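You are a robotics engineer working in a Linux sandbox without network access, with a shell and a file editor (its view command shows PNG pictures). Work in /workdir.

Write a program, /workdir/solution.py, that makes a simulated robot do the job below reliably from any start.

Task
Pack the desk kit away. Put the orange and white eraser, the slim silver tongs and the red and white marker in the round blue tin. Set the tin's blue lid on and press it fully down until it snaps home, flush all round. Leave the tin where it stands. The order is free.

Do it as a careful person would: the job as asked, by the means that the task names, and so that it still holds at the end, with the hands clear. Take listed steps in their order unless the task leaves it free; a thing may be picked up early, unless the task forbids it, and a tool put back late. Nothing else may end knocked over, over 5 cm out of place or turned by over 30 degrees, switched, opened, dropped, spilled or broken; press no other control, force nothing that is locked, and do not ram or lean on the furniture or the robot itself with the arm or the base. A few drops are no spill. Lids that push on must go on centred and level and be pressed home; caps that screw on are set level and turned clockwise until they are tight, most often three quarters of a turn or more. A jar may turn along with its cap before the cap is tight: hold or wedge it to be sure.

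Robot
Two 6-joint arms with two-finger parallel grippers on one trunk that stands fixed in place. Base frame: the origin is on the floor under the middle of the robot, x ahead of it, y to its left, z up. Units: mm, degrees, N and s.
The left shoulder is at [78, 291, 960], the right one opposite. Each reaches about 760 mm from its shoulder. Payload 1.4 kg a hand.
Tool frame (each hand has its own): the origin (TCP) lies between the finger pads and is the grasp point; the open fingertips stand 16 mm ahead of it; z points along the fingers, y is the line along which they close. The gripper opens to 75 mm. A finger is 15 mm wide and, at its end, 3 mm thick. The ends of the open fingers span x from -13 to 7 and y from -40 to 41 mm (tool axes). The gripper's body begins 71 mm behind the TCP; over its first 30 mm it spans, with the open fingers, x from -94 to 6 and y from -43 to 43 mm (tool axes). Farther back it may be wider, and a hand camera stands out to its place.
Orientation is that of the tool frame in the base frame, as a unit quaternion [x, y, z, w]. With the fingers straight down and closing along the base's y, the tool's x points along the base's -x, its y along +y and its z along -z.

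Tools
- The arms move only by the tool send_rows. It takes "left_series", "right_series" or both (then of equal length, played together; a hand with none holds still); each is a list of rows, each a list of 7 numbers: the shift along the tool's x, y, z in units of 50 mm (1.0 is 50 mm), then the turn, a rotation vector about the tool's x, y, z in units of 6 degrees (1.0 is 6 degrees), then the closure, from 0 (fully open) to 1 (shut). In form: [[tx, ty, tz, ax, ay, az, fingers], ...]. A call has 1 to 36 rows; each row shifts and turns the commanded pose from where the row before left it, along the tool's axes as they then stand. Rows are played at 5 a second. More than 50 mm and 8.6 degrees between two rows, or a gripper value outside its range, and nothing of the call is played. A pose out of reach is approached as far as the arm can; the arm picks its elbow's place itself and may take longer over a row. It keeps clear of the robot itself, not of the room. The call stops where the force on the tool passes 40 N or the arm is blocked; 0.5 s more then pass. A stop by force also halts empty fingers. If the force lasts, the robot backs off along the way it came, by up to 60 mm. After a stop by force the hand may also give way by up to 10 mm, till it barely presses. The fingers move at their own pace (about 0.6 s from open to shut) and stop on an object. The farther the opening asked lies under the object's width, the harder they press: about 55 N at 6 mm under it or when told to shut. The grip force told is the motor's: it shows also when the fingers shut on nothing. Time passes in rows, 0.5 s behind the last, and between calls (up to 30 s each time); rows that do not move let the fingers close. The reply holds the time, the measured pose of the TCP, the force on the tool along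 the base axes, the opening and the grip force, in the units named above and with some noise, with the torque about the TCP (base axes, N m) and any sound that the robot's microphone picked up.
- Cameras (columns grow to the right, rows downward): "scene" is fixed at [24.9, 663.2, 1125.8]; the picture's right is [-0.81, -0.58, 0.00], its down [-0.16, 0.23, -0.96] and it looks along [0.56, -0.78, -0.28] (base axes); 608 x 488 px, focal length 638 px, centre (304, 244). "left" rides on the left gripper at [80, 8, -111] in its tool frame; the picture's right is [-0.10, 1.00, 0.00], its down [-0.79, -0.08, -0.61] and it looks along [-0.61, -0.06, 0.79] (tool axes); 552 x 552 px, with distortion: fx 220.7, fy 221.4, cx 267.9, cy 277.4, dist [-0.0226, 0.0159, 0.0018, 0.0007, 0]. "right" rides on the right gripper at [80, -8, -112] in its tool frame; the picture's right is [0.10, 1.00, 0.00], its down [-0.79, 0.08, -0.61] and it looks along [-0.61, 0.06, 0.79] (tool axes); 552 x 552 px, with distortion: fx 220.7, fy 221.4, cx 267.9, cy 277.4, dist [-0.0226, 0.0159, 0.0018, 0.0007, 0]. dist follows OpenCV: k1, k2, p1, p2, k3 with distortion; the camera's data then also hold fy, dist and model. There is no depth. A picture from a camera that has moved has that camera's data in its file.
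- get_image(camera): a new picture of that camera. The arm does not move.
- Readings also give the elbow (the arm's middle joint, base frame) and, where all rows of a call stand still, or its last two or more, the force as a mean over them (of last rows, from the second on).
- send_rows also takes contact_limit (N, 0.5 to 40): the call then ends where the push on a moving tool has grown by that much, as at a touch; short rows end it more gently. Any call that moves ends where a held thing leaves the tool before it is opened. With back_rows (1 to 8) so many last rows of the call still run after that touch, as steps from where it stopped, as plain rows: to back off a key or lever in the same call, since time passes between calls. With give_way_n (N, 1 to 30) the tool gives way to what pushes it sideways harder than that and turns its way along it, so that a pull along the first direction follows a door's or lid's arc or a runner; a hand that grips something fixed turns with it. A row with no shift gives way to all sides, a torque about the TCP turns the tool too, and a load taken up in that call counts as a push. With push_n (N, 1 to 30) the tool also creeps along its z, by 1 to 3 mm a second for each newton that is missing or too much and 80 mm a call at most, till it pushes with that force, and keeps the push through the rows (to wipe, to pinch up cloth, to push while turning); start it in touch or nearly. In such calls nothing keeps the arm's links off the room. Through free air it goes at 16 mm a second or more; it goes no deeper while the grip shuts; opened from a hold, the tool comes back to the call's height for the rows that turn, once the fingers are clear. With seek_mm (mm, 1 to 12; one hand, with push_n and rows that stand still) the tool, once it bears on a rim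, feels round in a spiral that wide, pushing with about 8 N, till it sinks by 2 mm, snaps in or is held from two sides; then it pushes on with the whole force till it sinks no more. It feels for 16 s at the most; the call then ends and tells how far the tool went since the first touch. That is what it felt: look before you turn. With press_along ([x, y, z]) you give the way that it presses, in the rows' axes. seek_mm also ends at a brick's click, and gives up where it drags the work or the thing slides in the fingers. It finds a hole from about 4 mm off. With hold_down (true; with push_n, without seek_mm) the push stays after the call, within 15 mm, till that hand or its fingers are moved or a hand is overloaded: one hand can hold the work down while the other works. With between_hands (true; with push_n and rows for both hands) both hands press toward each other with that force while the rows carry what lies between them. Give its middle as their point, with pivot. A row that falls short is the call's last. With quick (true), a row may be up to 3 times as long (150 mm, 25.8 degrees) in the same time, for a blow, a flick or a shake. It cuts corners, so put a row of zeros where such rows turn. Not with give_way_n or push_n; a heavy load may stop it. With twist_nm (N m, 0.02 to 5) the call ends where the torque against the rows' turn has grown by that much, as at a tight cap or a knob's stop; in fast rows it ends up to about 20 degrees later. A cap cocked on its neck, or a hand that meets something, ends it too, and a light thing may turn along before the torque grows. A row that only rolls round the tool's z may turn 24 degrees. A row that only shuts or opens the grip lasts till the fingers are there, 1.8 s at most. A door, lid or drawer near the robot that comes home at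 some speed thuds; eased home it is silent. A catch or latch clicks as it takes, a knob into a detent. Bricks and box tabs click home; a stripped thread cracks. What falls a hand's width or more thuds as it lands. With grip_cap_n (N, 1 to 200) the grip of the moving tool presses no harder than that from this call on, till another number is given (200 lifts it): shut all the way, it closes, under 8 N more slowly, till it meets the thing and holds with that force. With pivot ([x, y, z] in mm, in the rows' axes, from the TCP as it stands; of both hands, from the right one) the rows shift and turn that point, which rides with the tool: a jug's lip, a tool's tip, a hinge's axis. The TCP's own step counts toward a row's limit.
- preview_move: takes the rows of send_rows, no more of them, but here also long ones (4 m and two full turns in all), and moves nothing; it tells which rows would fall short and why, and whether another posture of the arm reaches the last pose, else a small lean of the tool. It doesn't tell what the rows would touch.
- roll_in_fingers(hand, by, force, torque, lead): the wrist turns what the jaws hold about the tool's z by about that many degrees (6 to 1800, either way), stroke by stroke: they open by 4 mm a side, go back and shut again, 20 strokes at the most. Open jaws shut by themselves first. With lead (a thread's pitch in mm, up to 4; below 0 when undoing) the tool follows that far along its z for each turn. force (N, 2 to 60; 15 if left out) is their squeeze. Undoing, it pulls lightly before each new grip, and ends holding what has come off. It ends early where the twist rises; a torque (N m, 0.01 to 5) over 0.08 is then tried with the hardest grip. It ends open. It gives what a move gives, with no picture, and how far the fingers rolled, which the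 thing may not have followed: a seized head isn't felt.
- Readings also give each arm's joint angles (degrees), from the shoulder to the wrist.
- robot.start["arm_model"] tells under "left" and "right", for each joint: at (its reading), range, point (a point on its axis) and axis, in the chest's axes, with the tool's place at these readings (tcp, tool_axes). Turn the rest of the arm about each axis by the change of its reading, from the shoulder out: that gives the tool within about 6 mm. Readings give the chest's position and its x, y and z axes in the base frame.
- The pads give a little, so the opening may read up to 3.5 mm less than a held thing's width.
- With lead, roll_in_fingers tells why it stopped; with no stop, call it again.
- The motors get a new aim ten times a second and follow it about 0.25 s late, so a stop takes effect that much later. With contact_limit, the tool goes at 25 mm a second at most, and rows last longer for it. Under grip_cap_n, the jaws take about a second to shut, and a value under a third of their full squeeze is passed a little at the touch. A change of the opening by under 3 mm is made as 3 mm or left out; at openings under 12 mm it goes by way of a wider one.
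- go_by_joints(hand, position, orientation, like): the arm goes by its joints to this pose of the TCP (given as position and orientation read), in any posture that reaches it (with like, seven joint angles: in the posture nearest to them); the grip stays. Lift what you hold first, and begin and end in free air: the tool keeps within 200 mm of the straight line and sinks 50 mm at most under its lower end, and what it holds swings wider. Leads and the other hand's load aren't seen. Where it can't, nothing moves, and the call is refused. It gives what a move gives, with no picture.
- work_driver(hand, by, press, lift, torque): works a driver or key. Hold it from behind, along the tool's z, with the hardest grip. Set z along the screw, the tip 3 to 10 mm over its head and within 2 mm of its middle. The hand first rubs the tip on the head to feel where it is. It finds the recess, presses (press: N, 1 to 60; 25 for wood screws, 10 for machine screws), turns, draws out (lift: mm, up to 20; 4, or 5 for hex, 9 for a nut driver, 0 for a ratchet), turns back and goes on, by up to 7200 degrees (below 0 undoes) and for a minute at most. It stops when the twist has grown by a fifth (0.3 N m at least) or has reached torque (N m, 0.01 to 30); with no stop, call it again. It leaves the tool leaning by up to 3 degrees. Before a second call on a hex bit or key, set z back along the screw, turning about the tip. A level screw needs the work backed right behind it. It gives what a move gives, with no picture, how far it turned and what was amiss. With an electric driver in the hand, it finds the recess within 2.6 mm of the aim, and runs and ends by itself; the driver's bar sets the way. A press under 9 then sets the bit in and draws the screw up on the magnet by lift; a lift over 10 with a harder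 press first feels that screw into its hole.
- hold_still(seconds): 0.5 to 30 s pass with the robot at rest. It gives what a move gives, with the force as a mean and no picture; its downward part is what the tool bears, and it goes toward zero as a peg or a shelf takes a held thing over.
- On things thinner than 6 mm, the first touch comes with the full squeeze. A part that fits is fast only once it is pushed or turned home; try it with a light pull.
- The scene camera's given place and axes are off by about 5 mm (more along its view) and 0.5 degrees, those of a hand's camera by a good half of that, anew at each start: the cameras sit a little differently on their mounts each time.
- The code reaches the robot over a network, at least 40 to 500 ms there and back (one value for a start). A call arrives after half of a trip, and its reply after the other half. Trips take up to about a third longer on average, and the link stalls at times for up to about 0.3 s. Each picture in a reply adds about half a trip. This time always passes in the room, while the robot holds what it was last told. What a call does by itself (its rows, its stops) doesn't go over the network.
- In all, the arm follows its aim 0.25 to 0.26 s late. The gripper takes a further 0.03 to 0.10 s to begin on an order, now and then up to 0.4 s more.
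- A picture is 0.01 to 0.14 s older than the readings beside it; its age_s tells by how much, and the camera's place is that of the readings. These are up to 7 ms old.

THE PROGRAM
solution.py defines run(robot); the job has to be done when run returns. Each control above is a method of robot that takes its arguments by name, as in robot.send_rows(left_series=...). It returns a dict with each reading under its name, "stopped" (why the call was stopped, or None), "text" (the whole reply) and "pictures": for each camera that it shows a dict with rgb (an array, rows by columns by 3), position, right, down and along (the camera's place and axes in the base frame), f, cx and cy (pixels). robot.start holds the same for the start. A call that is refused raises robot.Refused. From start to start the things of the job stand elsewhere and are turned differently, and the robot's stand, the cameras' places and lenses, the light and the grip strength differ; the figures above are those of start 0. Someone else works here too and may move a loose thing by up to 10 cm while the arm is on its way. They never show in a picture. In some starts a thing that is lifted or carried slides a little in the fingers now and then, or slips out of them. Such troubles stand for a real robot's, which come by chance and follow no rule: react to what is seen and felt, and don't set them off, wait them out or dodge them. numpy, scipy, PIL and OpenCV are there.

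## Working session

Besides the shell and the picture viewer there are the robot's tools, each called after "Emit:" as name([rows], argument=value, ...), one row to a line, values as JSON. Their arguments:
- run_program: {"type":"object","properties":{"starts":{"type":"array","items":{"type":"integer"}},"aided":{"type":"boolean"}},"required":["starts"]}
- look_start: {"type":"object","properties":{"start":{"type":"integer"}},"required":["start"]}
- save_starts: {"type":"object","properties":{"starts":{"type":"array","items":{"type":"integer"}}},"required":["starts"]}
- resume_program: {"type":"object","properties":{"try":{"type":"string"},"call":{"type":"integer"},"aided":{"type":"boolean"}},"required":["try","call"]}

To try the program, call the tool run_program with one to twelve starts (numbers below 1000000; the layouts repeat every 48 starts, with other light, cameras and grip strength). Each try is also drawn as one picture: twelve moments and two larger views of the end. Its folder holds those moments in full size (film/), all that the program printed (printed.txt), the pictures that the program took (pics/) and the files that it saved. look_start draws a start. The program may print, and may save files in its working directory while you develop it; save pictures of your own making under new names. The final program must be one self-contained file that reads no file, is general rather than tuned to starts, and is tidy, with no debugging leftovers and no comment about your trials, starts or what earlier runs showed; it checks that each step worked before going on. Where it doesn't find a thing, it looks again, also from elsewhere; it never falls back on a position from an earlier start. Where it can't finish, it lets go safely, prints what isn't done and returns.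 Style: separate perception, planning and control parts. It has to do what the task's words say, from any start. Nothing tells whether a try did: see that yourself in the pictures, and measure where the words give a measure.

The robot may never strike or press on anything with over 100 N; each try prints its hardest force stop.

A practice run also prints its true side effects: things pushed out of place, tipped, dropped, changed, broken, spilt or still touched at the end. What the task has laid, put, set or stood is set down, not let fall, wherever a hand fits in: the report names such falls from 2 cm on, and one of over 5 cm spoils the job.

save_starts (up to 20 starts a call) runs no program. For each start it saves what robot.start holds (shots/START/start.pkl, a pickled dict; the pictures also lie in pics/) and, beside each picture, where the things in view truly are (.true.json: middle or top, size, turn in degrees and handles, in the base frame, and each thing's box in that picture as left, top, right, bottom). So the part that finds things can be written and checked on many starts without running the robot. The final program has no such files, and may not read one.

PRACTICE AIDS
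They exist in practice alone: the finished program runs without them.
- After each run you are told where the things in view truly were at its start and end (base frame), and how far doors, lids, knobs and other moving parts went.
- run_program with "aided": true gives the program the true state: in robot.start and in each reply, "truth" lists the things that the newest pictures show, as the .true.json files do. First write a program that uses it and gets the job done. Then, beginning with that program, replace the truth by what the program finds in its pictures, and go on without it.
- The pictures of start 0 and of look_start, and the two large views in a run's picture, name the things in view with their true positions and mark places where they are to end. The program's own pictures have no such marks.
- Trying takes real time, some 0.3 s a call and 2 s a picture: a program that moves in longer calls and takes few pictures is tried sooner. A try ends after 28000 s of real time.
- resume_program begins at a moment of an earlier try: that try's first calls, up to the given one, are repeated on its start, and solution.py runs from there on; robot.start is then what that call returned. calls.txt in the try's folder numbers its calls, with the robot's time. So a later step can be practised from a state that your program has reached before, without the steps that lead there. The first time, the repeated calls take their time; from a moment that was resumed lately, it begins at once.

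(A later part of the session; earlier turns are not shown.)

View /workdir/pics/t76.png

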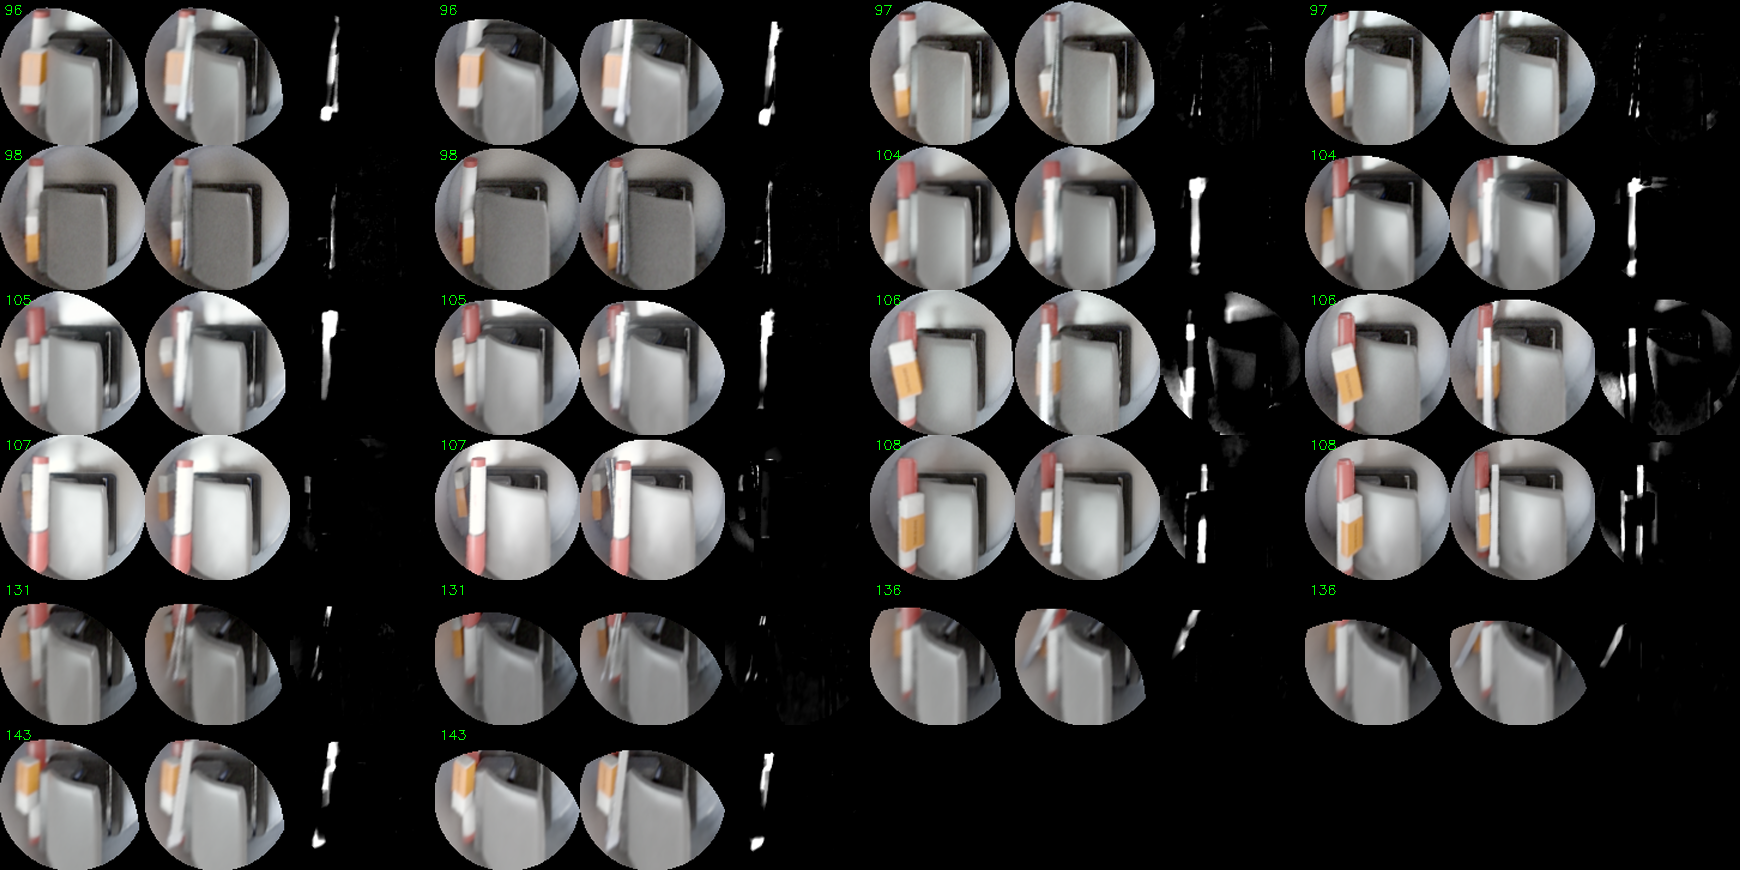

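```bash
cd /workdir && ls && wc -l src/*.py && cat src/a_geometry.py
```

```text
__pycache__
build.sh
dev
exp
pics
runs
shots
solution.py
src
src_bak_0920
start0
  268 src/a_geometry.py
  224 src/b_tin.py
  347 src/c_things.py
   88 src/d_paths.py
  282 src/e_plans.py
  168 src/f_hand.py
  411 src/g_job.py
 1788 total
"""Packs the eraser, the tongs and the marker into the blue tin and presses its lid home.

Units are mm, degrees, N and s. Poses are 4 x 4 matrices in the base frame.
The file has five parts: geometry, perception, planning, control and the job itself.
"""
import copy
from contextlib import suppress
from dataclasses import dataclass, replace
from functools import lru_cache

import cv2
import numpy as np
from scipy.ndimage import map_coordinates
from scipy.optimize import least_squares, minimize
from scipy.spatial.transform import Rotation

# ======================================================================================
# Geometry: frames, cameras and the arm
# ======================================================================================

UP = np.array([0., 0., 1.])
TIN_RADIUS, TIN_HEIGHT = 98., 85.
RIM_RADIUS = 97.8                       # of the bright line along the tin's top edge
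LID_RADIUS = 101.
CAMERA_IN_TOOL = np.array([80., 0., -111.])


def norm(v):
    return np.linalg.norm(v, axis=-1)


def unit(v):
    return np.asarray(v, float) / norm(v)[..., None]


def dot(a, b):
    return np.sum(a * b, axis=-1)


def heading(degrees):
    """The level unit vector at this angle from the base's x."""
    a = np.radians(degrees)
    return np.stack([np.cos(a), np.sin(a), np.zeros_like(a)], -1)


def bearing(v):
    return np.degrees(np.arctan2(v[..., 1], v[..., 0]))


def turn(rotation_vector):
    return Rotation.from_rotvec(np.radians(rotation_vector)).as_matrix()


def frame(axes=np.eye(3), origin=(0., 0., 0.)):
    axes, origin = np.asarray(axes, float), np.asarray(origin, float)
    pose = np.zeros(np.broadcast_shapes(axes.shape[:-2], origin.shape[:-1]) + (4, 4))
    pose[..., :3, :3], pose[..., :3, 3], pose[..., 3, 3] = axes, origin, 1
    return pose


def inverse(pose):
    axes = np.swapaxes(pose[..., :3, :3], -1, -2)
    return frame(axes, -(axes @ pose[..., :3, 3:])[..., 0])


def carry(pose, points):
    """Points given in a frame (or in each of many), as seen from outside it."""
    return points @ np.swapaxes(pose[..., :3, :3], -1, -2) + pose[..., None, :3, 3]


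def shifted(pose, by):
    return frame(pose[..., :3, :3], pose[..., :3, 3] + by)


def difference(a, b):
    """The shift and the turn that lead from pose a to pose b, in a's axes."""
    step = inverse(a) @ b
    return step[:3, 3], np.degrees(Rotation.from_matrix(step[:3, :3]).as_rotvec())


def line(a, b, step=8.):
    """Poses along the straight way from a to b, without a."""
    shift, rotation = difference(a, b)
    count = int(max(norm(shift) / step, norm(rotation) / 4)) + 1
    t = np.arange(1, count + 1)[:, None] / count
    return a @ frame(turn(t * rotation), t * shift)


def hand_axes(azimuth, tilt, spin=0.):
    """Tool axes with the fingers leaning from straight down toward `azimuth` by `tilt`."""
    azimuth, tilt, spin = np.broadcast_arrays(azimuth, tilt, spin)
    lean = turn(heading(azimuth - 90.) * tilt[..., None])
    return lean @ turn(UP * (azimuth + spin)[..., None]) @ np.diag([-1., 1., -1.])


def circle(centre, radius, count):
    return centre + radius * heading(np.arange(count) * 360. / count)


class Camera:
    """A picture together with the lens and the pose that it was taken from."""

    def __init__(self, picture):
        self.rgb = np.asarray(picture['rgb'])
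        axes = np.array([picture['right'], picture['down'], picture['along']]).T
        self.pose = frame(Rotation.from_matrix(axes).as_matrix(), picture['position'])
        self.focal = np.array([picture['f'], picture.get('fy', picture['f'])], float)
        self.middle = np.array([picture['cx'], picture['cy']], float) - .5
        self.dist = np.array(picture.get('dist', np.zeros(5)), float)
        self.levels = None

    @property
    def place(self):
        return self.pose[:3, 3]

    def at(self, pose):
        other = copy.copy(self)
        other.pose = pose
        return other

    def nudged(self, change):
        """The same picture from a pose shifted by change[:3] and turned by change[3:]."""
        return self.at(frame(turn(change[3:]) @ self.pose[:3, :3], self.place + change[:3]))

    def project(self, points):
        local = (points - self.place) @ self.pose[:3, :3]
        depth = np.maximum(local[..., 2], 1e-3)
        x, y = local[..., 0] / depth, local[..., 1] / depth
        r2 = x * x + y * y
        k1, k2, p1, p2, k3 = self.dist
        k = 1 + r2 * (k1 + r2 * (k2 + r2 * k3))
        bent = np.stack([x * k + 2 * p1 * x * y + p2 * (r2 + 2 * x * x),
                         y * k + 2 * p2 * x * y + p1 * (r2 + 2 * y * y)], -1)
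        return np.where(r2[..., None] < 4, bent * self.focal + self.middle, -1e3)

    def rays(self, pixels):
        flat = ((np.asarray(pixels, float) - self.middle) / self.focal).reshape(-1, 1, 2)
        flat = cv2.undistortPoints(flat, np.eye(3), self.dist).reshape(-1, 2)
        return unit(np.c_[flat, np.ones(len(flat))] @ self.pose[:3, :3].T)

    def on_level(self, pixels, height):
        rays = self.rays(pixels)
        return self.place + rays * ((height - self.place[2]) / rays[:, 2])[:, None]

    def inside(self, pixels, border=1):
        size = np.array(self.rgb.shape[1::-1])
        return np.all((pixels >= border) & (pixels <= size - 1 - border), axis=-1)

    def pick(self, image, points, outside=0.):
        """The image's values at the pixels nearest to where these points show."""
        pixels = self.project(points)
        seen = self.inside(pixels, 0)
        at = np.rint(pixels * seen[..., None]).astype(int)
        return np.where(seen, image[at[..., 1], at[..., 0]], outside)

    def sample(self, pixels):
        """The log colour levels at these pixels; NaN where the picture shows nothing of the room."""
        at = np.moveaxis(pixels, -1, 0)[::-1]
        return np.stack([map_coordinates(level, at, order=1, cval=np.nan) for level in self.levels], -1)


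class Arm:
    """One arm's kinematics, and what lies between its readings and its true pose."""

    OFFSET, UPPER, FORE, WRIST, HAND, SIDE = 20., 264., 252.2, 74., 166.3, 44.
    STRAIGHT = 13.8                     # the elbow's reading with the arm stretched
    PLAY = np.array([.08, .05, 0., 0., 0., 0.])     # how far each link trails its motor
    STIFFNESS = np.array([80., 80., 80., 10., 10., 10.])    # N m per radian
    # The usual size of each error and its spread: the six joint zeros, shift and lean of the
    # shoulder, shift and turn of the camera on its mount, and its lens's distortion.
    USUAL = np.r_[0, 0, -.4, .6, 0, 0, 0, 0, 0, .45, -.2, -1.2, 0, -.3, 0, .2, 0, -.004]
    SPREAD = np.r_[.5, .3, .5, 2.5, 2.5, 3, 14, 9, 4, .25, .2, .7, .5, .5, .2, .2, .2, .0025]

    def __init__(self, start, side):
        model = start['arm_model'][side]
        self.sign = 1. if side == 'left' else -1.
        self.limits = np.array(model['range'], float)[[0, 1, 3, 4, 5, 6]]
        self.base = np.array(start['chest position']) + [60., 300. * self.sign, 0.]
        self.errors = self.USUAL
        self.mount_shift = np.zeros(3)

    def links(self, q):
        """Shoulder, elbow, both wrist joints and the tool's pose at these joint angles."""
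        q = np.asarray(q, float)
        out, left = heading(-self.sign * q[..., 0]), heading(90 - self.sign * q[..., 0])

        def lean(degrees):
            a = np.radians(degrees)[..., None]
            return np.sin(a) * out + np.cos(a) * UP

        pitch = q[..., 1] + q[..., 2] + q[..., 3]
        shoulder = self.base + self.OFFSET * out
        elbow = shoulder + self.UPPER * lean(q[..., 1])
        wrist = elbow + self.FORE * lean(q[..., 1] + q[..., 2] - self.STRAIGHT)
        knuckle = wrist + self.WRIST * lean(pitch)
        swing = np.radians(self.sign * (q[..., 4] - 90))[..., None]
        roll = np.radians(-self.sign * q[..., 5])[..., None]
        z = np.cos(swing) * lean(pitch) + np.sin(swing) * left
        x = np.cos(roll) * lean(pitch + 90) + np.sin(roll) * np.cross(z, lean(pitch + 90))
        tool = frame(np.stack([x, np.cross(z, x), z], -1), knuckle + self.HAND * z + self.SIDE * x)
        return shoulder, elbow, wrist, knuckle, tool

    def tool(self, q):
        return self.links(q)[-1]

    def joints(self, pose):
        """Joint angles for a tool pose; the arm is stretched where that is out of reach."""
        x, y, z, tcp = np.moveaxis(pose[..., :3, :], -1, 0)
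        knuckle = tcp - self.HAND * z - self.SIDE * x - self.base
        azimuth = bearing(knuckle)
        out, left = heading(azimuth), heading(azimuth + 90)
        dip = np.arctan2(-z[..., 2], dot(z, out))
        far = dot(knuckle, out) - self.OFFSET - self.WRIST * np.cos(dip)
        high = knuckle[..., 2] + self.WRIST * np.sin(dip)
        a, b = self.UPPER, self.FORE
        bend = np.arccos(np.clip((far ** 2 + high ** 2 - a * a - b * b) / (2 * a * b), -1, 1))
        q2 = np.degrees(np.arctan2(far, high) - np.arctan2(b * np.sin(bend), a + b * np.cos(bend)))
        q3 = np.degrees(bend) + self.STRAIGHT
        normal = -np.sin(dip)[..., None] * out - np.cos(dip)[..., None] * UP
        swing = np.degrees(np.arcsin(np.clip(dot(z, left), -1, 1)))
        roll = np.degrees(np.arctan2(dot(normal, y), dot(normal, x)))
        return np.stack([-self.sign * azimuth, q2, q3, np.degrees(dip) + 90 - q2 - q3,
                         90 + self.sign * swing, self.sign * roll], -1)

    def _slip(self, q, play, errors):
        """How far each link truly stands from its motor's reading."""
        shoulder, elbow, wrist, _, tool = self.links(q)
        hand = carry(tool, np.array([[-40., 0., -90.]]))[..., 0, :]
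        out = heading(-self.sign * q[..., 0])
        slip = errors[:6] - self.PLAY * play + np.zeros_like(q)
        slip[..., 1] += .00031 * dot(out, 1.2 * elbow + wrist + .8 * hand - 3 * shoulder)     # sag
        slip[..., 3] += .0038 * dot(out, hand - wrist)
        return slip

    def _stand(self, errors):
        lean = turn([self.sign * errors[9], errors[10], 0.])
        return frame(lean, self.base + errors[6:9] - lean @ self.base)

    def true_tool(self, q, play=0., errors=None):
        """Where the tool truly is when the motors read q; `play` is each joint's last direction."""
        errors = self.errors if errors is None else errors
        return self._stand(errors) @ self.tool(q + self._slip(q, play, errors))

    def true_camera(self, camera, q, play, mount, errors=None):
        errors = self.errors if errors is None else errors
        seat = frame(turn(errors[14:17]) @ mount[:3, :3], mount[:3, 3] + self.mount_shift + errors[11:14])
        camera = camera.at(self.true_tool(q, play, errors) @ seat)
        camera.dist = camera.dist + [errors[17], 0, 0, 0, 0]
        return camera

    def readings_for(self, pose, play=0.):
        """What the motors have to read for the tool to be truly at this pose."""
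        q = self.joints(inverse(self._stand(self.errors)) @ pose)
        return q - self._slip(q, play, self.errors)

    def reaches(self, pose, bend=16.):
        """Whether the pose can be taken with the elbow still bent by so much."""
        q = self.readings_for(pose)
        within = np.all((q > self.limits[:, 0] + 4) & (q < self.limits[:, 1] - 4), axis=-1)
        return within & (q[..., 2] > self.STRAIGHT + bend)

    def yielding(self, q):
        """How far each joint gives under one newton that pulls the tool down."""
        sinking = self.tool(q)[2, 3] - self.tool(q + .01 * np.eye(6))[:, 2, 3]
        return np.degrees(sinking / np.radians(.01) / 1000 / self.STIFFNESS)

    def azimuth(self, point):
        return bearing(point - self.base)
```

```bash
cd /workdir && cat src/b_tin.py
```

```text
# ======================================================================================
# Perception
# ======================================================================================

def develop(picture):
    """A Camera with the colour cast taken out. A hand's camera has the grey gripper to go by."""
    camera = Camera(picture)
    rgb = camera.rgb.astype(np.float32)
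    sample = rgb[380:, 215:325] if 'dist' in picture else rgb
    sample = cv2.blur(sample, (5, 5))[::3, ::3].reshape(-1, 3)
    usable = (sample.max(1) < 245) & (sample.min(1) > 12)
    if usable.sum() > 50:
        tints = sample[usable] / sample[usable].mean(1, keepdims=True)
        coolness = tints[:, 2] - tints[:, 0]
        low, high = np.percentile(coolness, (55, 85))
        rgb = rgb / tints[(coolness >= low) & (coolness <= high)].mean(0)
    camera.rgb = rgb
    camera.levels = np.log(cv2.GaussianBlur(rgb, (0, 0), .8) + 12).transpose(2, 0, 1).copy()
    return camera


def blank_hand(camera, mount, opening):
    """Blanks what a hand's picture shows of the hand itself, and its corners, where the lens is not true."""
    points = hand_points(opening)
    fingers = points[:, 2] > -70
    wrist = grid([-94., 6.], [-45., 45.], [-71., -125.])
    rows, columns = np.indices(camera.rgb.shape[:2])
    blank = (np.hypot(columns - camera.middle[0], rows - camera.middle[1]) > 1.4 * camera.focal[0]).astype(np.uint8)
    for part in (points[fingers & (points[:, 1] > 0)], points[fingers & (points[:, 1] < 0)], wrist):
        pixels = camera.at(mount).project(part)
        cv2.fillConvexPoly(blank, cv2.convexHull(pixels[pixels[:, 0] > -1e3].astype(np.int32)), 1)
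    camera.levels[:, cv2.dilate(blank, np.ones((7, 7), np.uint8)) > 0] = np.nan


def blueness(rgb):
    """0 to 1: how clearly each pixel has the blue of the tin and its lid."""
    smooth = cv2.GaussianBlur(rgb, (0, 0), .7)
    red, blue = smooth[..., 0], smooth[..., 2]
    return np.clip(((blue - red) / (blue + red + 20) - .15) / .12, 0, 1)


def log_grey(rgb):
    return np.log(cv2.GaussianBlur(rgb.mean(2), (0, 0), .6) + 10)


def thin_lines(rgb):
    """0 to 1: nearness to a thin bright line."""
    grey = log_grey(rgb)
    ridge = grey - cv2.morphologyEx(grey, cv2.MORPH_OPEN, np.ones((5, 5), np.uint8))
    return cv2.GaussianBlur(cv2.dilate(np.clip(ridge / .2, 0, 1), np.ones((3, 3), np.uint8)), (0, 0), 1.5)


def colour_edges(rgb):
    levels = np.log(cv2.GaussianBlur(rgb, (0, 0), .6) + 10)
    return np.sqrt((cv2.Sobel(levels, -1, 1, 0) ** 2 + cv2.Sobel(levels, -1, 0, 1) ** 2).mean(2))


def grid(*axes):
    return np.stack(np.meshgrid(*axes, indexing='ij'), -1).reshape(-1, len(axes))


def span(half, step):
    return step * np.arange(-round(half / step), round(half / step) + 1)


def search_tin(camera):
    """Roughly the middle of the open tin's rim, from one picture; None if nothing is blue."""
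    blue, lines = blueness(camera.rgb), thin_lines(camera.rgb)

    def score(rims):
        toward = bearing(camera.place - rims)[:, None]
        wide = np.degrees(np.arccos(np.clip(TIN_RADIUS / norm((camera.place - rims)[:, :2]), 0, 1)))[:, None]
        front = heading(toward + wide * np.linspace(-.85, .85, 13))
        sides = heading(toward + wide * np.array([-1., 1.]))
        around = heading(toward + np.arange(0., 360., 15.))

        def mean(image, ways, radius, depths):
            return np.mean([camera.pick(image, rims[:, None] + radius * ways - d * UP).mean(1) for d in depths], 0)

        wall = mean(blue, front, TIN_RADIUS, (7, 20, 40, 65, 78)) + .5 * mean(blue, sides, 92, (15, 40, 70))
        beside = mean(blue, sides, 106, (15, 40, 70)) + mean(blue, front, 103, (92,))
        mouth = mean(blue, around, 82, (0,)) + mean(blue, front, 95, (-4,))
        return (wall - .5 * beside - .6 * mouth + .4 * mean(lines, around, RIM_RADIUS, (0,))) / 1.9

    rims = grid(np.arange(200., 900., 14), np.arange(-600., 600., 14), np.arange(700., 925., 14))
    rims = rims[camera.pick(blue, rims - 45 * UP) + camera.pick(blue, rims - 70 * UP) > 0]
    if not len(rims):
        return None
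    best = rims[np.argsort(-score(rims))[:6]]
    for step in (5., 2.):
        rims = (best[:, None] + grid(*[span(3 * step, step)] * 3)).reshape(-1, 3)
        best = rims[np.argsort(-score(rims))[:2]]
    return best[0]


def ring_misfit(camera, pixels, centre, radius):
    """How many pixels these picture points lie off a level circle."""
    out = camera.on_level(pixels, centre[2]) - centre
    out = unit(out)
    nearest = camera.project(centre + radius * out)
    along = unit(camera.project(centre + radius * out + np.cross(UP, out)) - nearest + 1e-9)
    gap = pixels - nearest
    return gap[:, 0] * along[:, 1] - gap[:, 1] * along[:, 0]


def crossing_profiles(camera, image, ring, half):
    """The image's profiles across a closed curve: the pixels, the values and which are in view."""
    curve = camera.project(ring)
    along = unit(np.roll(curve, -1, 0) - np.roll(curve, 1, 0) + 1e-9)
    pixels = curve[:, None] + along[:, None, ::-1] * [1, -1] * span(half, .5)[:, None]
    values = map_coordinates(image, [pixels[..., 1], pixels[..., 0]], order=1, mode='nearest')
    return pixels, values, camera.inside(pixels, 3)


def strongest_peaks(pixels, response, least, keep):
    """The places of each profile's highest peaks, to a fraction of a pixel."""
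    before, here, after = response[:, :-2], response[:, 1:-1], response[:, 2:]
    height = np.where((here > before) & (here >= after) & (here > least), here, 0)
    rows = np.repeat(np.arange(len(height)), keep)
    columns = np.argsort(-height, axis=1)[:, :keep].ravel()
    found = height[rows, columns] > 0
    at = rows[found], columns[found]
    part = .5 * (before[at] - after[at]) / (before[at] - 2 * here[at] + after[at])
    return pixels[:, 1:-1][at] + part[:, None] * (pixels[:, 2:][at] - pixels[:, 1:-1][at])


def aim_at_rim(camera, rim, doubt):
    """The turn (up to `doubt` degrees) and advance of the camera that bring the tin where it shows."""
    blue, lines = blueness(camera.rgb), thin_lines(camera.rgb)
    wall = np.vstack([circle(rim - depth * UP, TIN_RADIUS, 40) for depth in (8, 25, 50, 75)])
    wall = wall[dot((wall - rim)[:, :2], (camera.place - wall)[:, :2]) > 0]
    points = np.vstack([circle(rim, RIM_RADIUS, 90), circle(rim, 90., 40), wall]) - camera.place
    view = unit(rim - camera.place)
    side = unit(np.cross(view, [.01, 0., 1.]))
    turns = grid(span(doubt, .5), span(doubt, .5)) @ np.array([side, np.cross(view, side)])
    best = -np.inf, None
    for advance in span(2.5 * doubt, 7.):
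        seen = (points - advance * view) @ turn(turns) + camera.place
        colour = camera.pick(blue, seen[:, 90:])
        scores = (camera.pick(lines, seen[:, :90]).mean(1) - .7 * colour[:, :40].mean(1)
                  + .7 * colour[:, 40:].sum(1) / max(len(wall), 40))
        if scores.max() > best[0]:
            best = scores.max(), np.r_[advance * view, turns[scores.argmax()]]
    return best[1]


def trace_rim(camera, rim, doubt):
    """The pixels of the rim's bright line and the camera that fits them, or None if too few show."""
    grey, change = log_grey(camera.rgb), aim_at_rim(camera, rim, doubt)
    for half, slack in ((10, 2.), (7, 1.), (4, .5)):
        pixels, values, seen = crossing_profiles(camera.nudged(change), grey, circle(rim, RIM_RADIUS, 240), half + 2.5)
        ridge = np.minimum(values[:, 5:-5] - values[:, :-10], values[:, 5:-5] - values[:, 10:]) * seen[:, 5:-5]
        found = strongest_peaks(pixels[:, 5:-5], ridge, .05, 2)
        if len(found) < 60:
            return None
        change = least_squares(
            lambda c: np.r_[ring_misfit(camera.nudged(c), found, rim, RIM_RADIUS), c * [.03, .03, .03, .1, .1, 1]],
            change, loss='cauchy', f_scale=slack).x
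    fitted = camera.nudged(change)
    found = found[np.abs(ring_misfit(fitted, found, rim, RIM_RADIUS)) < .8]
    sectors = np.unique(bearing(fitted.on_level(found, rim[2]) - rim) // 15) if len(found) else []
    return (found, fitted) if len(found) >= 110 and len(sectors) >= 16 else None


def rim_in(camera, rim):
    """Where a camera whose pose is known shows the rim now, or None if too little of it shows."""
    traced = trace_rim(camera, rim, 4.)
    if traced:
        shift = least_squares(lambda s: ring_misfit(camera, traced[0], rim + [*s, 0], RIM_RADIUS), np.zeros(2)).x
        return rim + [*shift, 0]
    return None


def mount_shift(views):
    """How far a hand's camera sits from its given place, by where the open fingers show."""
    edges = np.sqrt(np.median([colour_edges(view.camera.rgb) for view in views], 0))
    strokes = [((5, 42.2, 12), (5, 45.3, -7), 12), ((5, 47.4, -13), (5, 60.8, -45), 18),
               ((5, 62.7, -53), (5, 62.7, -58), 4), ((-10, 37.6, 12), (-40, 39.8, -18), 12),
               ((5, 40.7, 18), (5, 40.7, 18), 3)]
    outline = np.vstack([np.linspace(*stroke) for stroke in strokes])
    outline = np.vstack([outline, outline * [1, -1, 1]])
    camera = views[0].camera.at(views[0].mount)
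    shifts = grid(span(12, 1.), span(7, 1.), span(12, 1.))
    rough, fine = (cv2.GaussianBlur(edges, (0, 0), blur) for blur in (1.2, .6))
    first = shifts[camera.pick(rough, outline - shifts[:, None]).mean(1).argmax()]
    return minimize(lambda shift: -map_coordinates(fine, camera.project(outline - shift).T[::-1], order=1).mean(),
                    first, method='Nelder-Mead',
                    options=dict(initial_simplex=first + .7 * np.eye(4, 3), xatol=.02, fatol=1e-5)).x


@dataclass
class View:
    """A hand's picture with the state of the arm that took it."""
    camera: Camera
    arm: Arm
    q: np.ndarray
    play: np.ndarray
    mount: np.ndarray

    def placed(self, errors=None):
        return self.arm.true_camera(self.camera, self.q, self.play, self.mount, errors)


def calibrate(arm, sightings, rim, doubt):
    """Fits the arm's errors, and the rim's place within `doubt`, to pairs of a view and its rim pixels.

    Returns that place and each pair's misfit.
    """
    def unpack(scaled):
        return rim + doubt * scaled[:3], RIM_RADIUS + .45 * scaled[3], arm.USUAL + arm.SPREAD * scaled[4:]

    def misfits(scaled):
        centre, radius, errors = unpack(scaled)
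        return [ring_misfit(view.placed(errors), pixels[::3], centre, radius) for view, pixels in sightings]

    def residuals(scaled):
        return np.concatenate([scaled] + [m / np.sqrt(len(m)) / .12 for m in misfits(scaled)])

    first = np.r_[np.zeros(4), (arm.errors - arm.USUAL) / arm.SPREAD]
    scaled = least_squares(residuals, first, method='lm', xtol=1e-4, ftol=1e-4).x
    centre, _, arm.errors = unpack(scaled)
    return centre, np.array([np.sqrt(np.mean(m ** 2)) for m in misfits(scaled)])
```

```bash
cd /workdir && cat src/c_things.py
```

```text
def ramp(value, low, high):
    return np.clip((value - low) / (high - low), 0, 1)


def seen_mean(values, unseen=0.):
    """The mean along the last axis of the values that are not NaN."""
    count = np.isfinite(values).sum(-1)
    return np.where(count > 0, np.nansum(values, -1) / np.maximum(count, 1), unseen)


def redness(levels):
    red, green, blue = np.moveaxis(levels, -1, 0)
    return ramp(red - green - 1.2 * np.abs(green - blue), .1, .45)


def orangeness(levels):
    red, green, blue = np.moveaxis(levels, -1, 0)
    return ramp(np.minimum(red - green, 1.6 * (green - blue)), .06, .25)


def whiteness(levels):
    return ramp(np.ptp(levels, axis=-1), .4, .15) * ramp(levels.mean(-1), 3.7, 4.3)


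def box_section(x, half_width, bottom, top):
    return [(x, -half_width, bottom), (x, half_width, bottom), (x, half_width, top), (x, -half_width, top)]


def round_section(x, radius, count=16):
    return np.roll(circle(x * UP, radius, count), 1, axis=1)


@dataclass(eq=False)
class Kind:
    """One of the things to be packed. It lies along its own x."""
    name: str
    size: tuple
    sections: np.ndarray                # its outline at each end and wherever its colour changes
    colours: tuple                      # a colour's test and the stretch along x that has to pass it
    most_roll: float                    # how far the line of the fingers may slope when they take it
    most_offset: float                  # how far from its middle it may be held

    @property
    def points(self):
        length, width, height = np.array(self.size) / 2
        section = grid([-width, 0., width], [-height, height])
        if self.sections.shape[1] > 4:
            section = height * heading(np.arange(0., 360., 45.))[:, :2]
        return np.array([(x, y, z) for x in np.linspace(-length, length, int(length / 5) + 1) for y, z in section])


ERASER = Kind('eraser', (62., 22., 12.), np.array([box_section(x, 11, -6, 6) for x in (-31, 9, 31)], float),
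              ((orangeness, -28, 5), (whiteness, 13, 28)), 14., 16.)
MARKER = Kind('marker', (135., 19., 18.), np.array([round_section(x, 9) for x in (-67.5, -62, 20, 67.5)]),
              ((redness, 24, 64), (whiteness, -56, 16)), 20., 42.)
TONGS = Kind('tongs', (120., 11., 7.), np.array([box_section(-60, 4.5, -3.5, 7), box_section(60, 4, -3.5, -.5)]),
             (), 7., 30.)
KINDS = MARKER, ERASER, TONGS
# The lid, about its own z from the middle of its lower edge.
LID_SECTIONS = np.array([circle(height * UP, radius, 48) for radius, height in ((LID_RADIUS, 0), (100.5, 14))])
KNOB_HEIGHT = 28.
LID_DEPTH = 14.                         # of its lower edge under the rim, once it is home


@dataclass
class Thing:
    """Where such a thing lies."""
    kind: Kind
    centre: np.ndarray
    yaw: float

    @property
    def pose(self):
        return frame(turn(UP * self.yaw), self.centre)

    def matches(self, other):
        return norm(other.centre - self.centre) < 9 and abs((other.yaw - self.yaw + 90) % 180 - 90) < 7


def level_poses(centres, yaws):
    return frame(turn(np.asarray(yaws)[..., None] * UP), centres)


def behind_tin(camera, rim, points):
    """Which points the tin hides or holds."""
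    start = (points - rim)[..., :2]
    rise = np.clip((rim[2] - points[..., 2:]) / np.maximum(camera.place[2] - points[..., 2:], 1), 0, 1)
    way = rise * (camera.place - points)[..., :2]
    nearest = start + way * np.clip(-dot(start, way) / (dot(way, way) + 1e-9), 0, 1)[..., None]
    return (norm(nearest) < TIN_RADIUS + 1) & (points[..., 2] < rim[2])


def table_colours(camera, rim, points):
    return np.where(behind_tin(camera, rim, points)[..., None], np.nan, camera.sample(camera.project(points)))


def likeness(camera, rim, kind, poses):
    """For each pose: how much (0 to 1) the picture shows such a thing there, and what share of it is in view."""
    half = kind.size[0] / 2
    x = np.linspace(5 - half, half - 5, 9)
    first, last = kind.sections[[0, -1]]
    sections = first + (last - first) * ((x + half) / (2 * half))[:, None, None]
    eye = unit(carry(inverse(poses), camera.place[None])[:, 0])
    across = unit(np.cross([1., 0., 0.], eye))
    extents = np.einsum('skc,nc->nsk', sections, across)
    spine = np.c_[x, 0 * x, sections[..., 2].max(1) - kind.size[2] / 4]
    inner = [spine + side * kind.size[1] / 5 * across[:, None] * [1, 1, 0] for side in (1, -1)]
    outer = [spine * [1, 0, 0] + across[:, None] * offsets[..., None] for offsets in (extents.max(2) + 4, extents.min(2) - 4)]
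    beyond = half + (5 + kind.size[2] / 2 * np.abs(eye[:, 0])) / norm(eye[:, 1:])
    probes = np.concatenate([*inner, *outer, beyond[:, None, None] * [[-1, 0, 0], [1, 0, 0]]], 1)
    levels = table_colours(camera, rim, carry(poses, probes))
    on, beside = (levels[:, first:first + 18].reshape(-1, 2, 9, 3) for first in (0, 18))
    if kind.colours:
        terms = [seen_mean(test(on[:, :, (x > low) & (x < high)])) for test, low, high in kind.colours]
        terms += [.25 + .75 * seen_mean(ramp(norm(on - beside), .1, .6))]
    else:
        terms = [seen_mean(ramp((on - beside).mean(-1), .03, .25)), seen_mean(ramp(on[..., 0] - on[..., 2], .4, .2)) ** 2]
    ends = np.nan_to_num(ramp(norm(on[:, :, [0, -1]].mean(1) - levels[:, 36:]), .08, .45), nan=.5)
    return np.prod(terms + [.45 + .55 * ends], (0, 2)), np.isfinite(on + beside).mean((1, 2, 3))


def likely_poses(camera, rim, kind, around, reach):
    """Poses worth trying: those with the thing's coloured or shiny part on a spot that stands out."""
    steps = span(reach, 2.5)
    spots = around + grid(steps, steps, [0.])
    levels = table_colours(camera, rim, spots)
    cue, middle = levels.mean(-1), 0.
    if kind.colours:
        test, low, high = kind.colours[0]
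        cue, middle = test(levels), (low + high) / 2
    cue = np.nan_to_num(cue, nan=9.).reshape(len(steps), -1).astype(np.float32)
    size = int(kind.size[1] / 1.25) | 1
    cue = np.where(cue < 9, cv2.morphologyEx(cue, cv2.MORPH_TOPHAT, np.ones((size, size), np.uint8)), 0)
    cue = cv2.GaussianBlur(cue, (0, 0), kind.size[1] / 12)
    cue = (cue * (cue >= cv2.dilate(cue, np.ones((3, 1), np.uint8)))
           * (cue >= .9 * cv2.dilate(cue, np.ones((1, 3), np.uint8)))).ravel()
    spots = spots[np.argsort(-cue)[:min(500, (cue > .05).sum())]]
    return level_poses(spots[:, None], np.arange(0., 360., 6.)).reshape(-1, 4, 4) @ frame(origin=[-middle, 0, 0])


def best_nearby(score, pose, reach, rounds=4):
    """The best-scoring pose within these shifts along, and turns about, this pose's axes, and its score."""
    def poses(choices):
        return pose @ frame(turn(choices[:, 3:]), choices[:, :3])

    choice, cost = best_choice(lambda choices: -score(poses(choices)), np.outer(reach, [-1, 1]), rounds, 150)
    return poses(choice[None])[0], -cost


def visible_edges(camera, sections, pose):
    """Points, in a convex body's axes, on those of its edges that face the camera, and the edges' directions."""
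    eye = carry(inverse(pose), camera.place[None])[0]
    following = np.roll(sections, -1, 1)
    facing = dot(np.cross((following - sections)[:-1], np.diff(sections, axis=0)), eye - sections[:-1]) > 0
    axis, count = (sections[-1] - sections[0]).mean(0), sections.shape[1]
    faces = np.vstack([[axis @ (sections[0, 0] - eye) > 0] * count, facing, [axis @ (eye - sections[-1, 0]) > 0] * count])
    rings = faces[:-1] | faces[1:]
    lengthwise = (np.logical_or if count == 4 else np.logical_xor)(facing, np.roll(facing, 1, 1))
    starts = np.vstack([sections[rings], sections[:-1][lengthwise]])
    return edge_points(camera, pose, starts, np.vstack([following[rings], sections[1:][lengthwise]]))


def edge_points(camera, pose, starts, ends):
    """Points a few pixels apart on straight edges given in a body's axes, and the edges' directions."""
    pixels = norm(camera.project(carry(pose, ends)) - camera.project(carry(pose, starts)))
    counts = np.clip(np.ceil(pixels / 5), 1, 30).astype(int)
    parts = np.concatenate([(np.arange(count) + .5) / count for count in counts])
    ways = np.repeat(ends - starts, counts, 0)
    return np.repeat(starts, counts, 0) + parts[:, None] * ways, unit(ways)


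def edge_contrast(camera, poses, points, ways, gap=1.3):
    """0 to 1 for each pose and edge point: how much the picture differs to the edge's two sides."""
    here = camera.project(carry(poses, points))
    across = gap * unit(camera.project(carry(poses, points + ways)) - here + 1e-9)[..., ::-1] * [1, -1]
    step = norm(camera.sample(here + across) - camera.sample(here - across))
    return step / (step + .35)


def fit_edges(cameras, rim, sections, pose, reach):
    """The pose within `reach` of this one at which a body's edges stand out best, and how well (0 to 1)."""
    def shown_edges(camera):
        points, ways = visible_edges(camera, sections, pose)
        shown = ~behind_tin(camera, rim, carry(pose, points))
        return points[shown], ways[shown]

    def contrast(poses):
        return seen_mean(np.hstack([edge_contrast(camera, poses, *edge, gap) for camera, edge in zip(cameras, edges)]))

    for gap, share in ((2.5, 1.), (1.3, .3)):
        edges = [shown_edges(camera) for camera in cameras]
        pose, score = best_nearby(contrast, pose, share * np.array(reach), 2 * np.count_nonzero(reach) - 2)
    return pose, score


def search_thing(cameras, desk, kind, around, reach):
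    """Where within `reach` such a thing lies on the table, and how sure (0 to 1) the pictures are of it."""
    around = np.r_[around[:2], desk.table + kind.size[2] / 2]
    candidates = []
    for camera in cameras:
        poses = likely_poses(camera, desk.rim, kind, around, reach)
        if len(poses):
            scores = np.prod(likeness(camera, desk.rim, kind, poses), 0)
            for _ in range(2):
                best = poses[scores.argmax()]
                if scores.max() > .15 and all(norm((best - other)[:3, 3]) > 12 for other in candidates):
                    candidates.append(best)
                scores[norm((poses - best)[:, :3, 3]) < 60] = 0
    if not candidates:
        return None, 0.
    sureness, camera, pose = max((weigh(cameras, desk.rim, kind, pose) for pose in candidates), key=lambda w: w[0])
    return fit_thing(camera, desk.rim, kind, pose)[0], sureness


def fit_thing(camera, rim, kind, pose):
    """The thing lying near this pose whose edges stand out best, and how well (0 to 1)."""
    ways_round = [pose, pose @ frame(turn(180 * UP))][:1 if kind.colours else 2]
    pose, contrast = max((fit_edges([camera], rim, kind.sections, pose, (14, 8, 0, 0, 0, 9)) for pose in ways_round),
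                         key=lambda fit: fit[1])
    return Thing(kind, pose[:3, 3], bearing(pose[:3, 0])), contrast


def recheck(camera, desk, thing):
    """The thing as a picture from close by shows it, or None unless it lies about where it did."""
    found, sureness = search_thing([camera], desk, thing.kind, thing.centre, 100)
    guesses = [thing, found] if sureness > .3 else [thing]
    fits = [fit_thing(camera, desk.rim, thing.kind, guess.pose) for guess in guesses]
    note('recheck', sureness, *[(round(c, 2), t.centre[:2] - thing.centre[:2], round(t.yaw - thing.yaw, 1)) for t, c in fits])
    seen, contrast = max(fits, key=lambda fit: fit[1])
    seen.yaw = thing.yaw + (seen.yaw - thing.yaw + 90) % 180 - 90
    return seen if contrast > .45 and thing.matches(seen) else None


def weigh(cameras, rim, kind, candidate):
    """How well the pictures together bear out a thing near this pose, the best of them, and the pose in it."""
    scores, weights, poses = [], [], []
    for camera in cameras:
        pose, _ = best_nearby(lambda p: np.prod(likeness(camera, rim, kind, p), 0), candidate,
                              (10 if kind.colours else 30, 7, 0, 0, 0, 7), 2)
        score, share = likeness(camera, rim, kind, pose[None])
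        sight = camera.place - pose[:3, 3]
        scores.append(score[0])
        weights.append(share[0] ** 2 * ramp(sight[2] / dot(sight, sight), 1 / 2000, 1 / 500))
        poses.append(pose)
    votes = np.multiply(scores, weights)
    return votes.sum() / (sum(weights) + .3), cameras[votes.argmax()], poses[votes.argmax()]


def tin_contents(camera, rim):
    """The log colour levels of what shows through the tin's mouth, as a map with 1.5 mm between points."""
    steps = span(90, 1.5)
    spots = rim + grid(steps, steps, [-40.])
    pixels = camera.project(spots)
    through = np.maximum(norm((camera.on_level(pixels, rim[2]) - rim)), norm((spots - rim)[:, :2])) < 92
    return np.where(through[:, None], camera.sample(pixels), np.nan).reshape(len(steps), -1, 3).astype(np.float32)


def shows_in_tin(kind, before, now):
    """Whether a map of the tin shows the thing's colour or, for bare steel, a gleam that is new."""
    if kind.colours:
        shown, least = kind.colours[0][0](now) > .6, 40
    else:
        gain = now.mean(2) - cv2.dilate(np.nan_to_num(before.mean(2), nan=9.), np.ones((5, 5), np.uint8))
        shown, least = gain - seen_mean((now - before).ravel()) > .25, 150
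    return cv2.morphologyEx(shown.astype(np.uint8), cv2.MORPH_OPEN, np.ones((2, 2), np.uint8)).sum() * 1.5 ** 2 > least


def lid_poses(desk, around, reach):
    """The ways the lid may lie near a place: home, across the rim, flat on the table, or leaning on the tin."""
    steps = span(reach, max(7., reach / 36))
    away = (around - desk.rim) * [1, 1, 0] + grid(steps, steps, [0.]) + 1e-6
    distance = norm(away)

    def poses(where, tilt, height):
        tilt, height = (np.broadcast_to(value, where.shape)[where, None] for value in (tilt, height))
        return frame(turn(np.degrees(tilt) * np.cross(UP, unit(away[where]))), desk.rim + away[where] + height * UP)

    across = np.arctan2(LID_DEPTH - 1, TIN_RADIUS - distance / 2)
    ways = [frame(origin=desk.rim - LID_DEPTH * UP)[None],
            poses(distance < TIN_RADIUS + 10, across, -np.sin(across) * distance / 2),
            poses(distance > TIN_RADIUS + LID_RADIUS - 10, 0., -TIN_HEIGHT)]
    for tilt in np.radians(np.arange(8., 60., 7.)):
        foot = distance + LID_RADIUS * np.cos(tilt) - TIN_RADIUS
        gap = foot - min(TIN_HEIGHT / np.tan(tilt), 2 * LID_RADIUS * np.cos(tilt))
        ways.append(poses((gap > -45) & (gap < 12) & (distance > 70), tilt, LID_RADIUS * np.sin(tilt) - TIN_HEIGHT))
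    return np.concatenate(ways)


def on_tin_wall(camera, rim, points):
    """Which points show in front of the tin's outer wall."""
    rays = points - camera.place
    rays = rays / np.minimum(rays[..., 2:], -1e-6)
    top, foot = ((camera.place + rays * (height - camera.place[2]) - rim)[..., :2] for height in (rim[2], rim[2] - TIN_HEIGHT))
    way = foot - top
    nearest = top + way * np.clip(-dot(top, way) / (dot(way, way) + 1e-9), 0, 1)[..., None]
    return (norm(nearest) < TIN_RADIUS + 4) & (norm(top) > TIN_RADIUS - 4)


def search_lid(cameras, desk, poses):
    """The best of these poses for the middle of the lid's lower edge, and how sure the pictures are of it."""
    inner, outer = (np.vstack([circle(0., radius, 20) for radius in radii]) for radii in ((75., 92.), (114., 128.)))
    votes, weights = 0., .3
    for camera in cameras:
        facing = carry(inverse(poses), camera.place[None]) @ outer.T > 0
        on = carry(poses, inner + LID_DEPTH * UP)
        off = carry(poses, outer) + np.where(facing, 0., 17.).transpose(0, 2, 1) * poses[:, None, :3, 2]
        levels, beside = table_colours(camera, desk.rim, on), table_colours(camera, desk.rim, off)
        blue, beside = (ramp(colours[..., 2] - colours[..., 0], .2, .5) for colours in (levels, beside))
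        blue = np.maximum(blue, ramp(levels.min(-1), 5., 5.3) * (seen_mean(blue)[:, None] > .2))    # glare
        weights = weights + np.isfinite(blue + beside).mean(1)
        votes = votes + (np.nansum((1.5 * blue - .5) * ~on_tin_wall(camera, desk.rim, on), 1)
                         - np.nansum(beside * ~on_tin_wall(camera, desk.rim, off), 1)) / len(inner)
    return poses[(votes / weights).argmax()], (votes / weights).max()


def fit_lid(cameras, desk, lid):
    """The lid's pose near this one by its edges, however it leans."""
    return fit_edges(cameras, desk.rim, LID_SECTIONS, lid, (14, 14, 14, 9, 9, 0))[0]


def recheck_lid(camera, desk, lid):
    """The lid's pose as a picture from close by shows it, or None unless it lies about where it did."""
    found, _ = search_lid([camera], desk, lid @ frame(origin=grid(span(100, 5.), span(100, 5.), [0.])))
    seen, contrast = max((fit_edges([camera], desk.rim, LID_SECTIONS, guess, (16, 16, 0, 0, 0, 0)) for guess in (lid, found)),
                         key=lambda fit: fit[1])
    note('recheck lid', contrast, (found - lid)[:3, 3], (seen - lid)[:3, 3])
    return seen if contrast > .34 and norm((seen - lid)[:3, 3]) < 12 else None


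# The hole punch that lives in the tin, in its own axes from the middle of the rim: its plate,
# and the outline of its head and lever, which rise along y.
PUNCH_PLATE = -37.5, 77.5, 52.5, -69.
PUNCH_ENDS = -35., 75.
PUNCH_OUTLINE = np.array([[-44, -44], [-33, -43], [0, -22], [20, -12], [47, -5]], float).T


def punch_yaw(cameras, rim):
    """Which way the punch's x points, by the edges of its lever."""
    sides = np.array([np.c_[np.full(5, x), PUNCH_OUTLINE.T] for x in PUNCH_ENDS])
    starts = np.vstack([*sides[:, :-1], sides[0, [0, 1, -1]]])
    ends = np.vstack([*sides[:, 1:], sides[1, [0, 1, -1]]])
    poses = level_poses(rim, np.arange(0., 360., 1.5))
    scores = sum(seen_mean(edge_contrast(camera, poses, *edge_points(camera, poses[0], starts, ends), 2.))
                 for camera in cameras)
    return bearing(poses[scores.argmax(), :3, 0])
```

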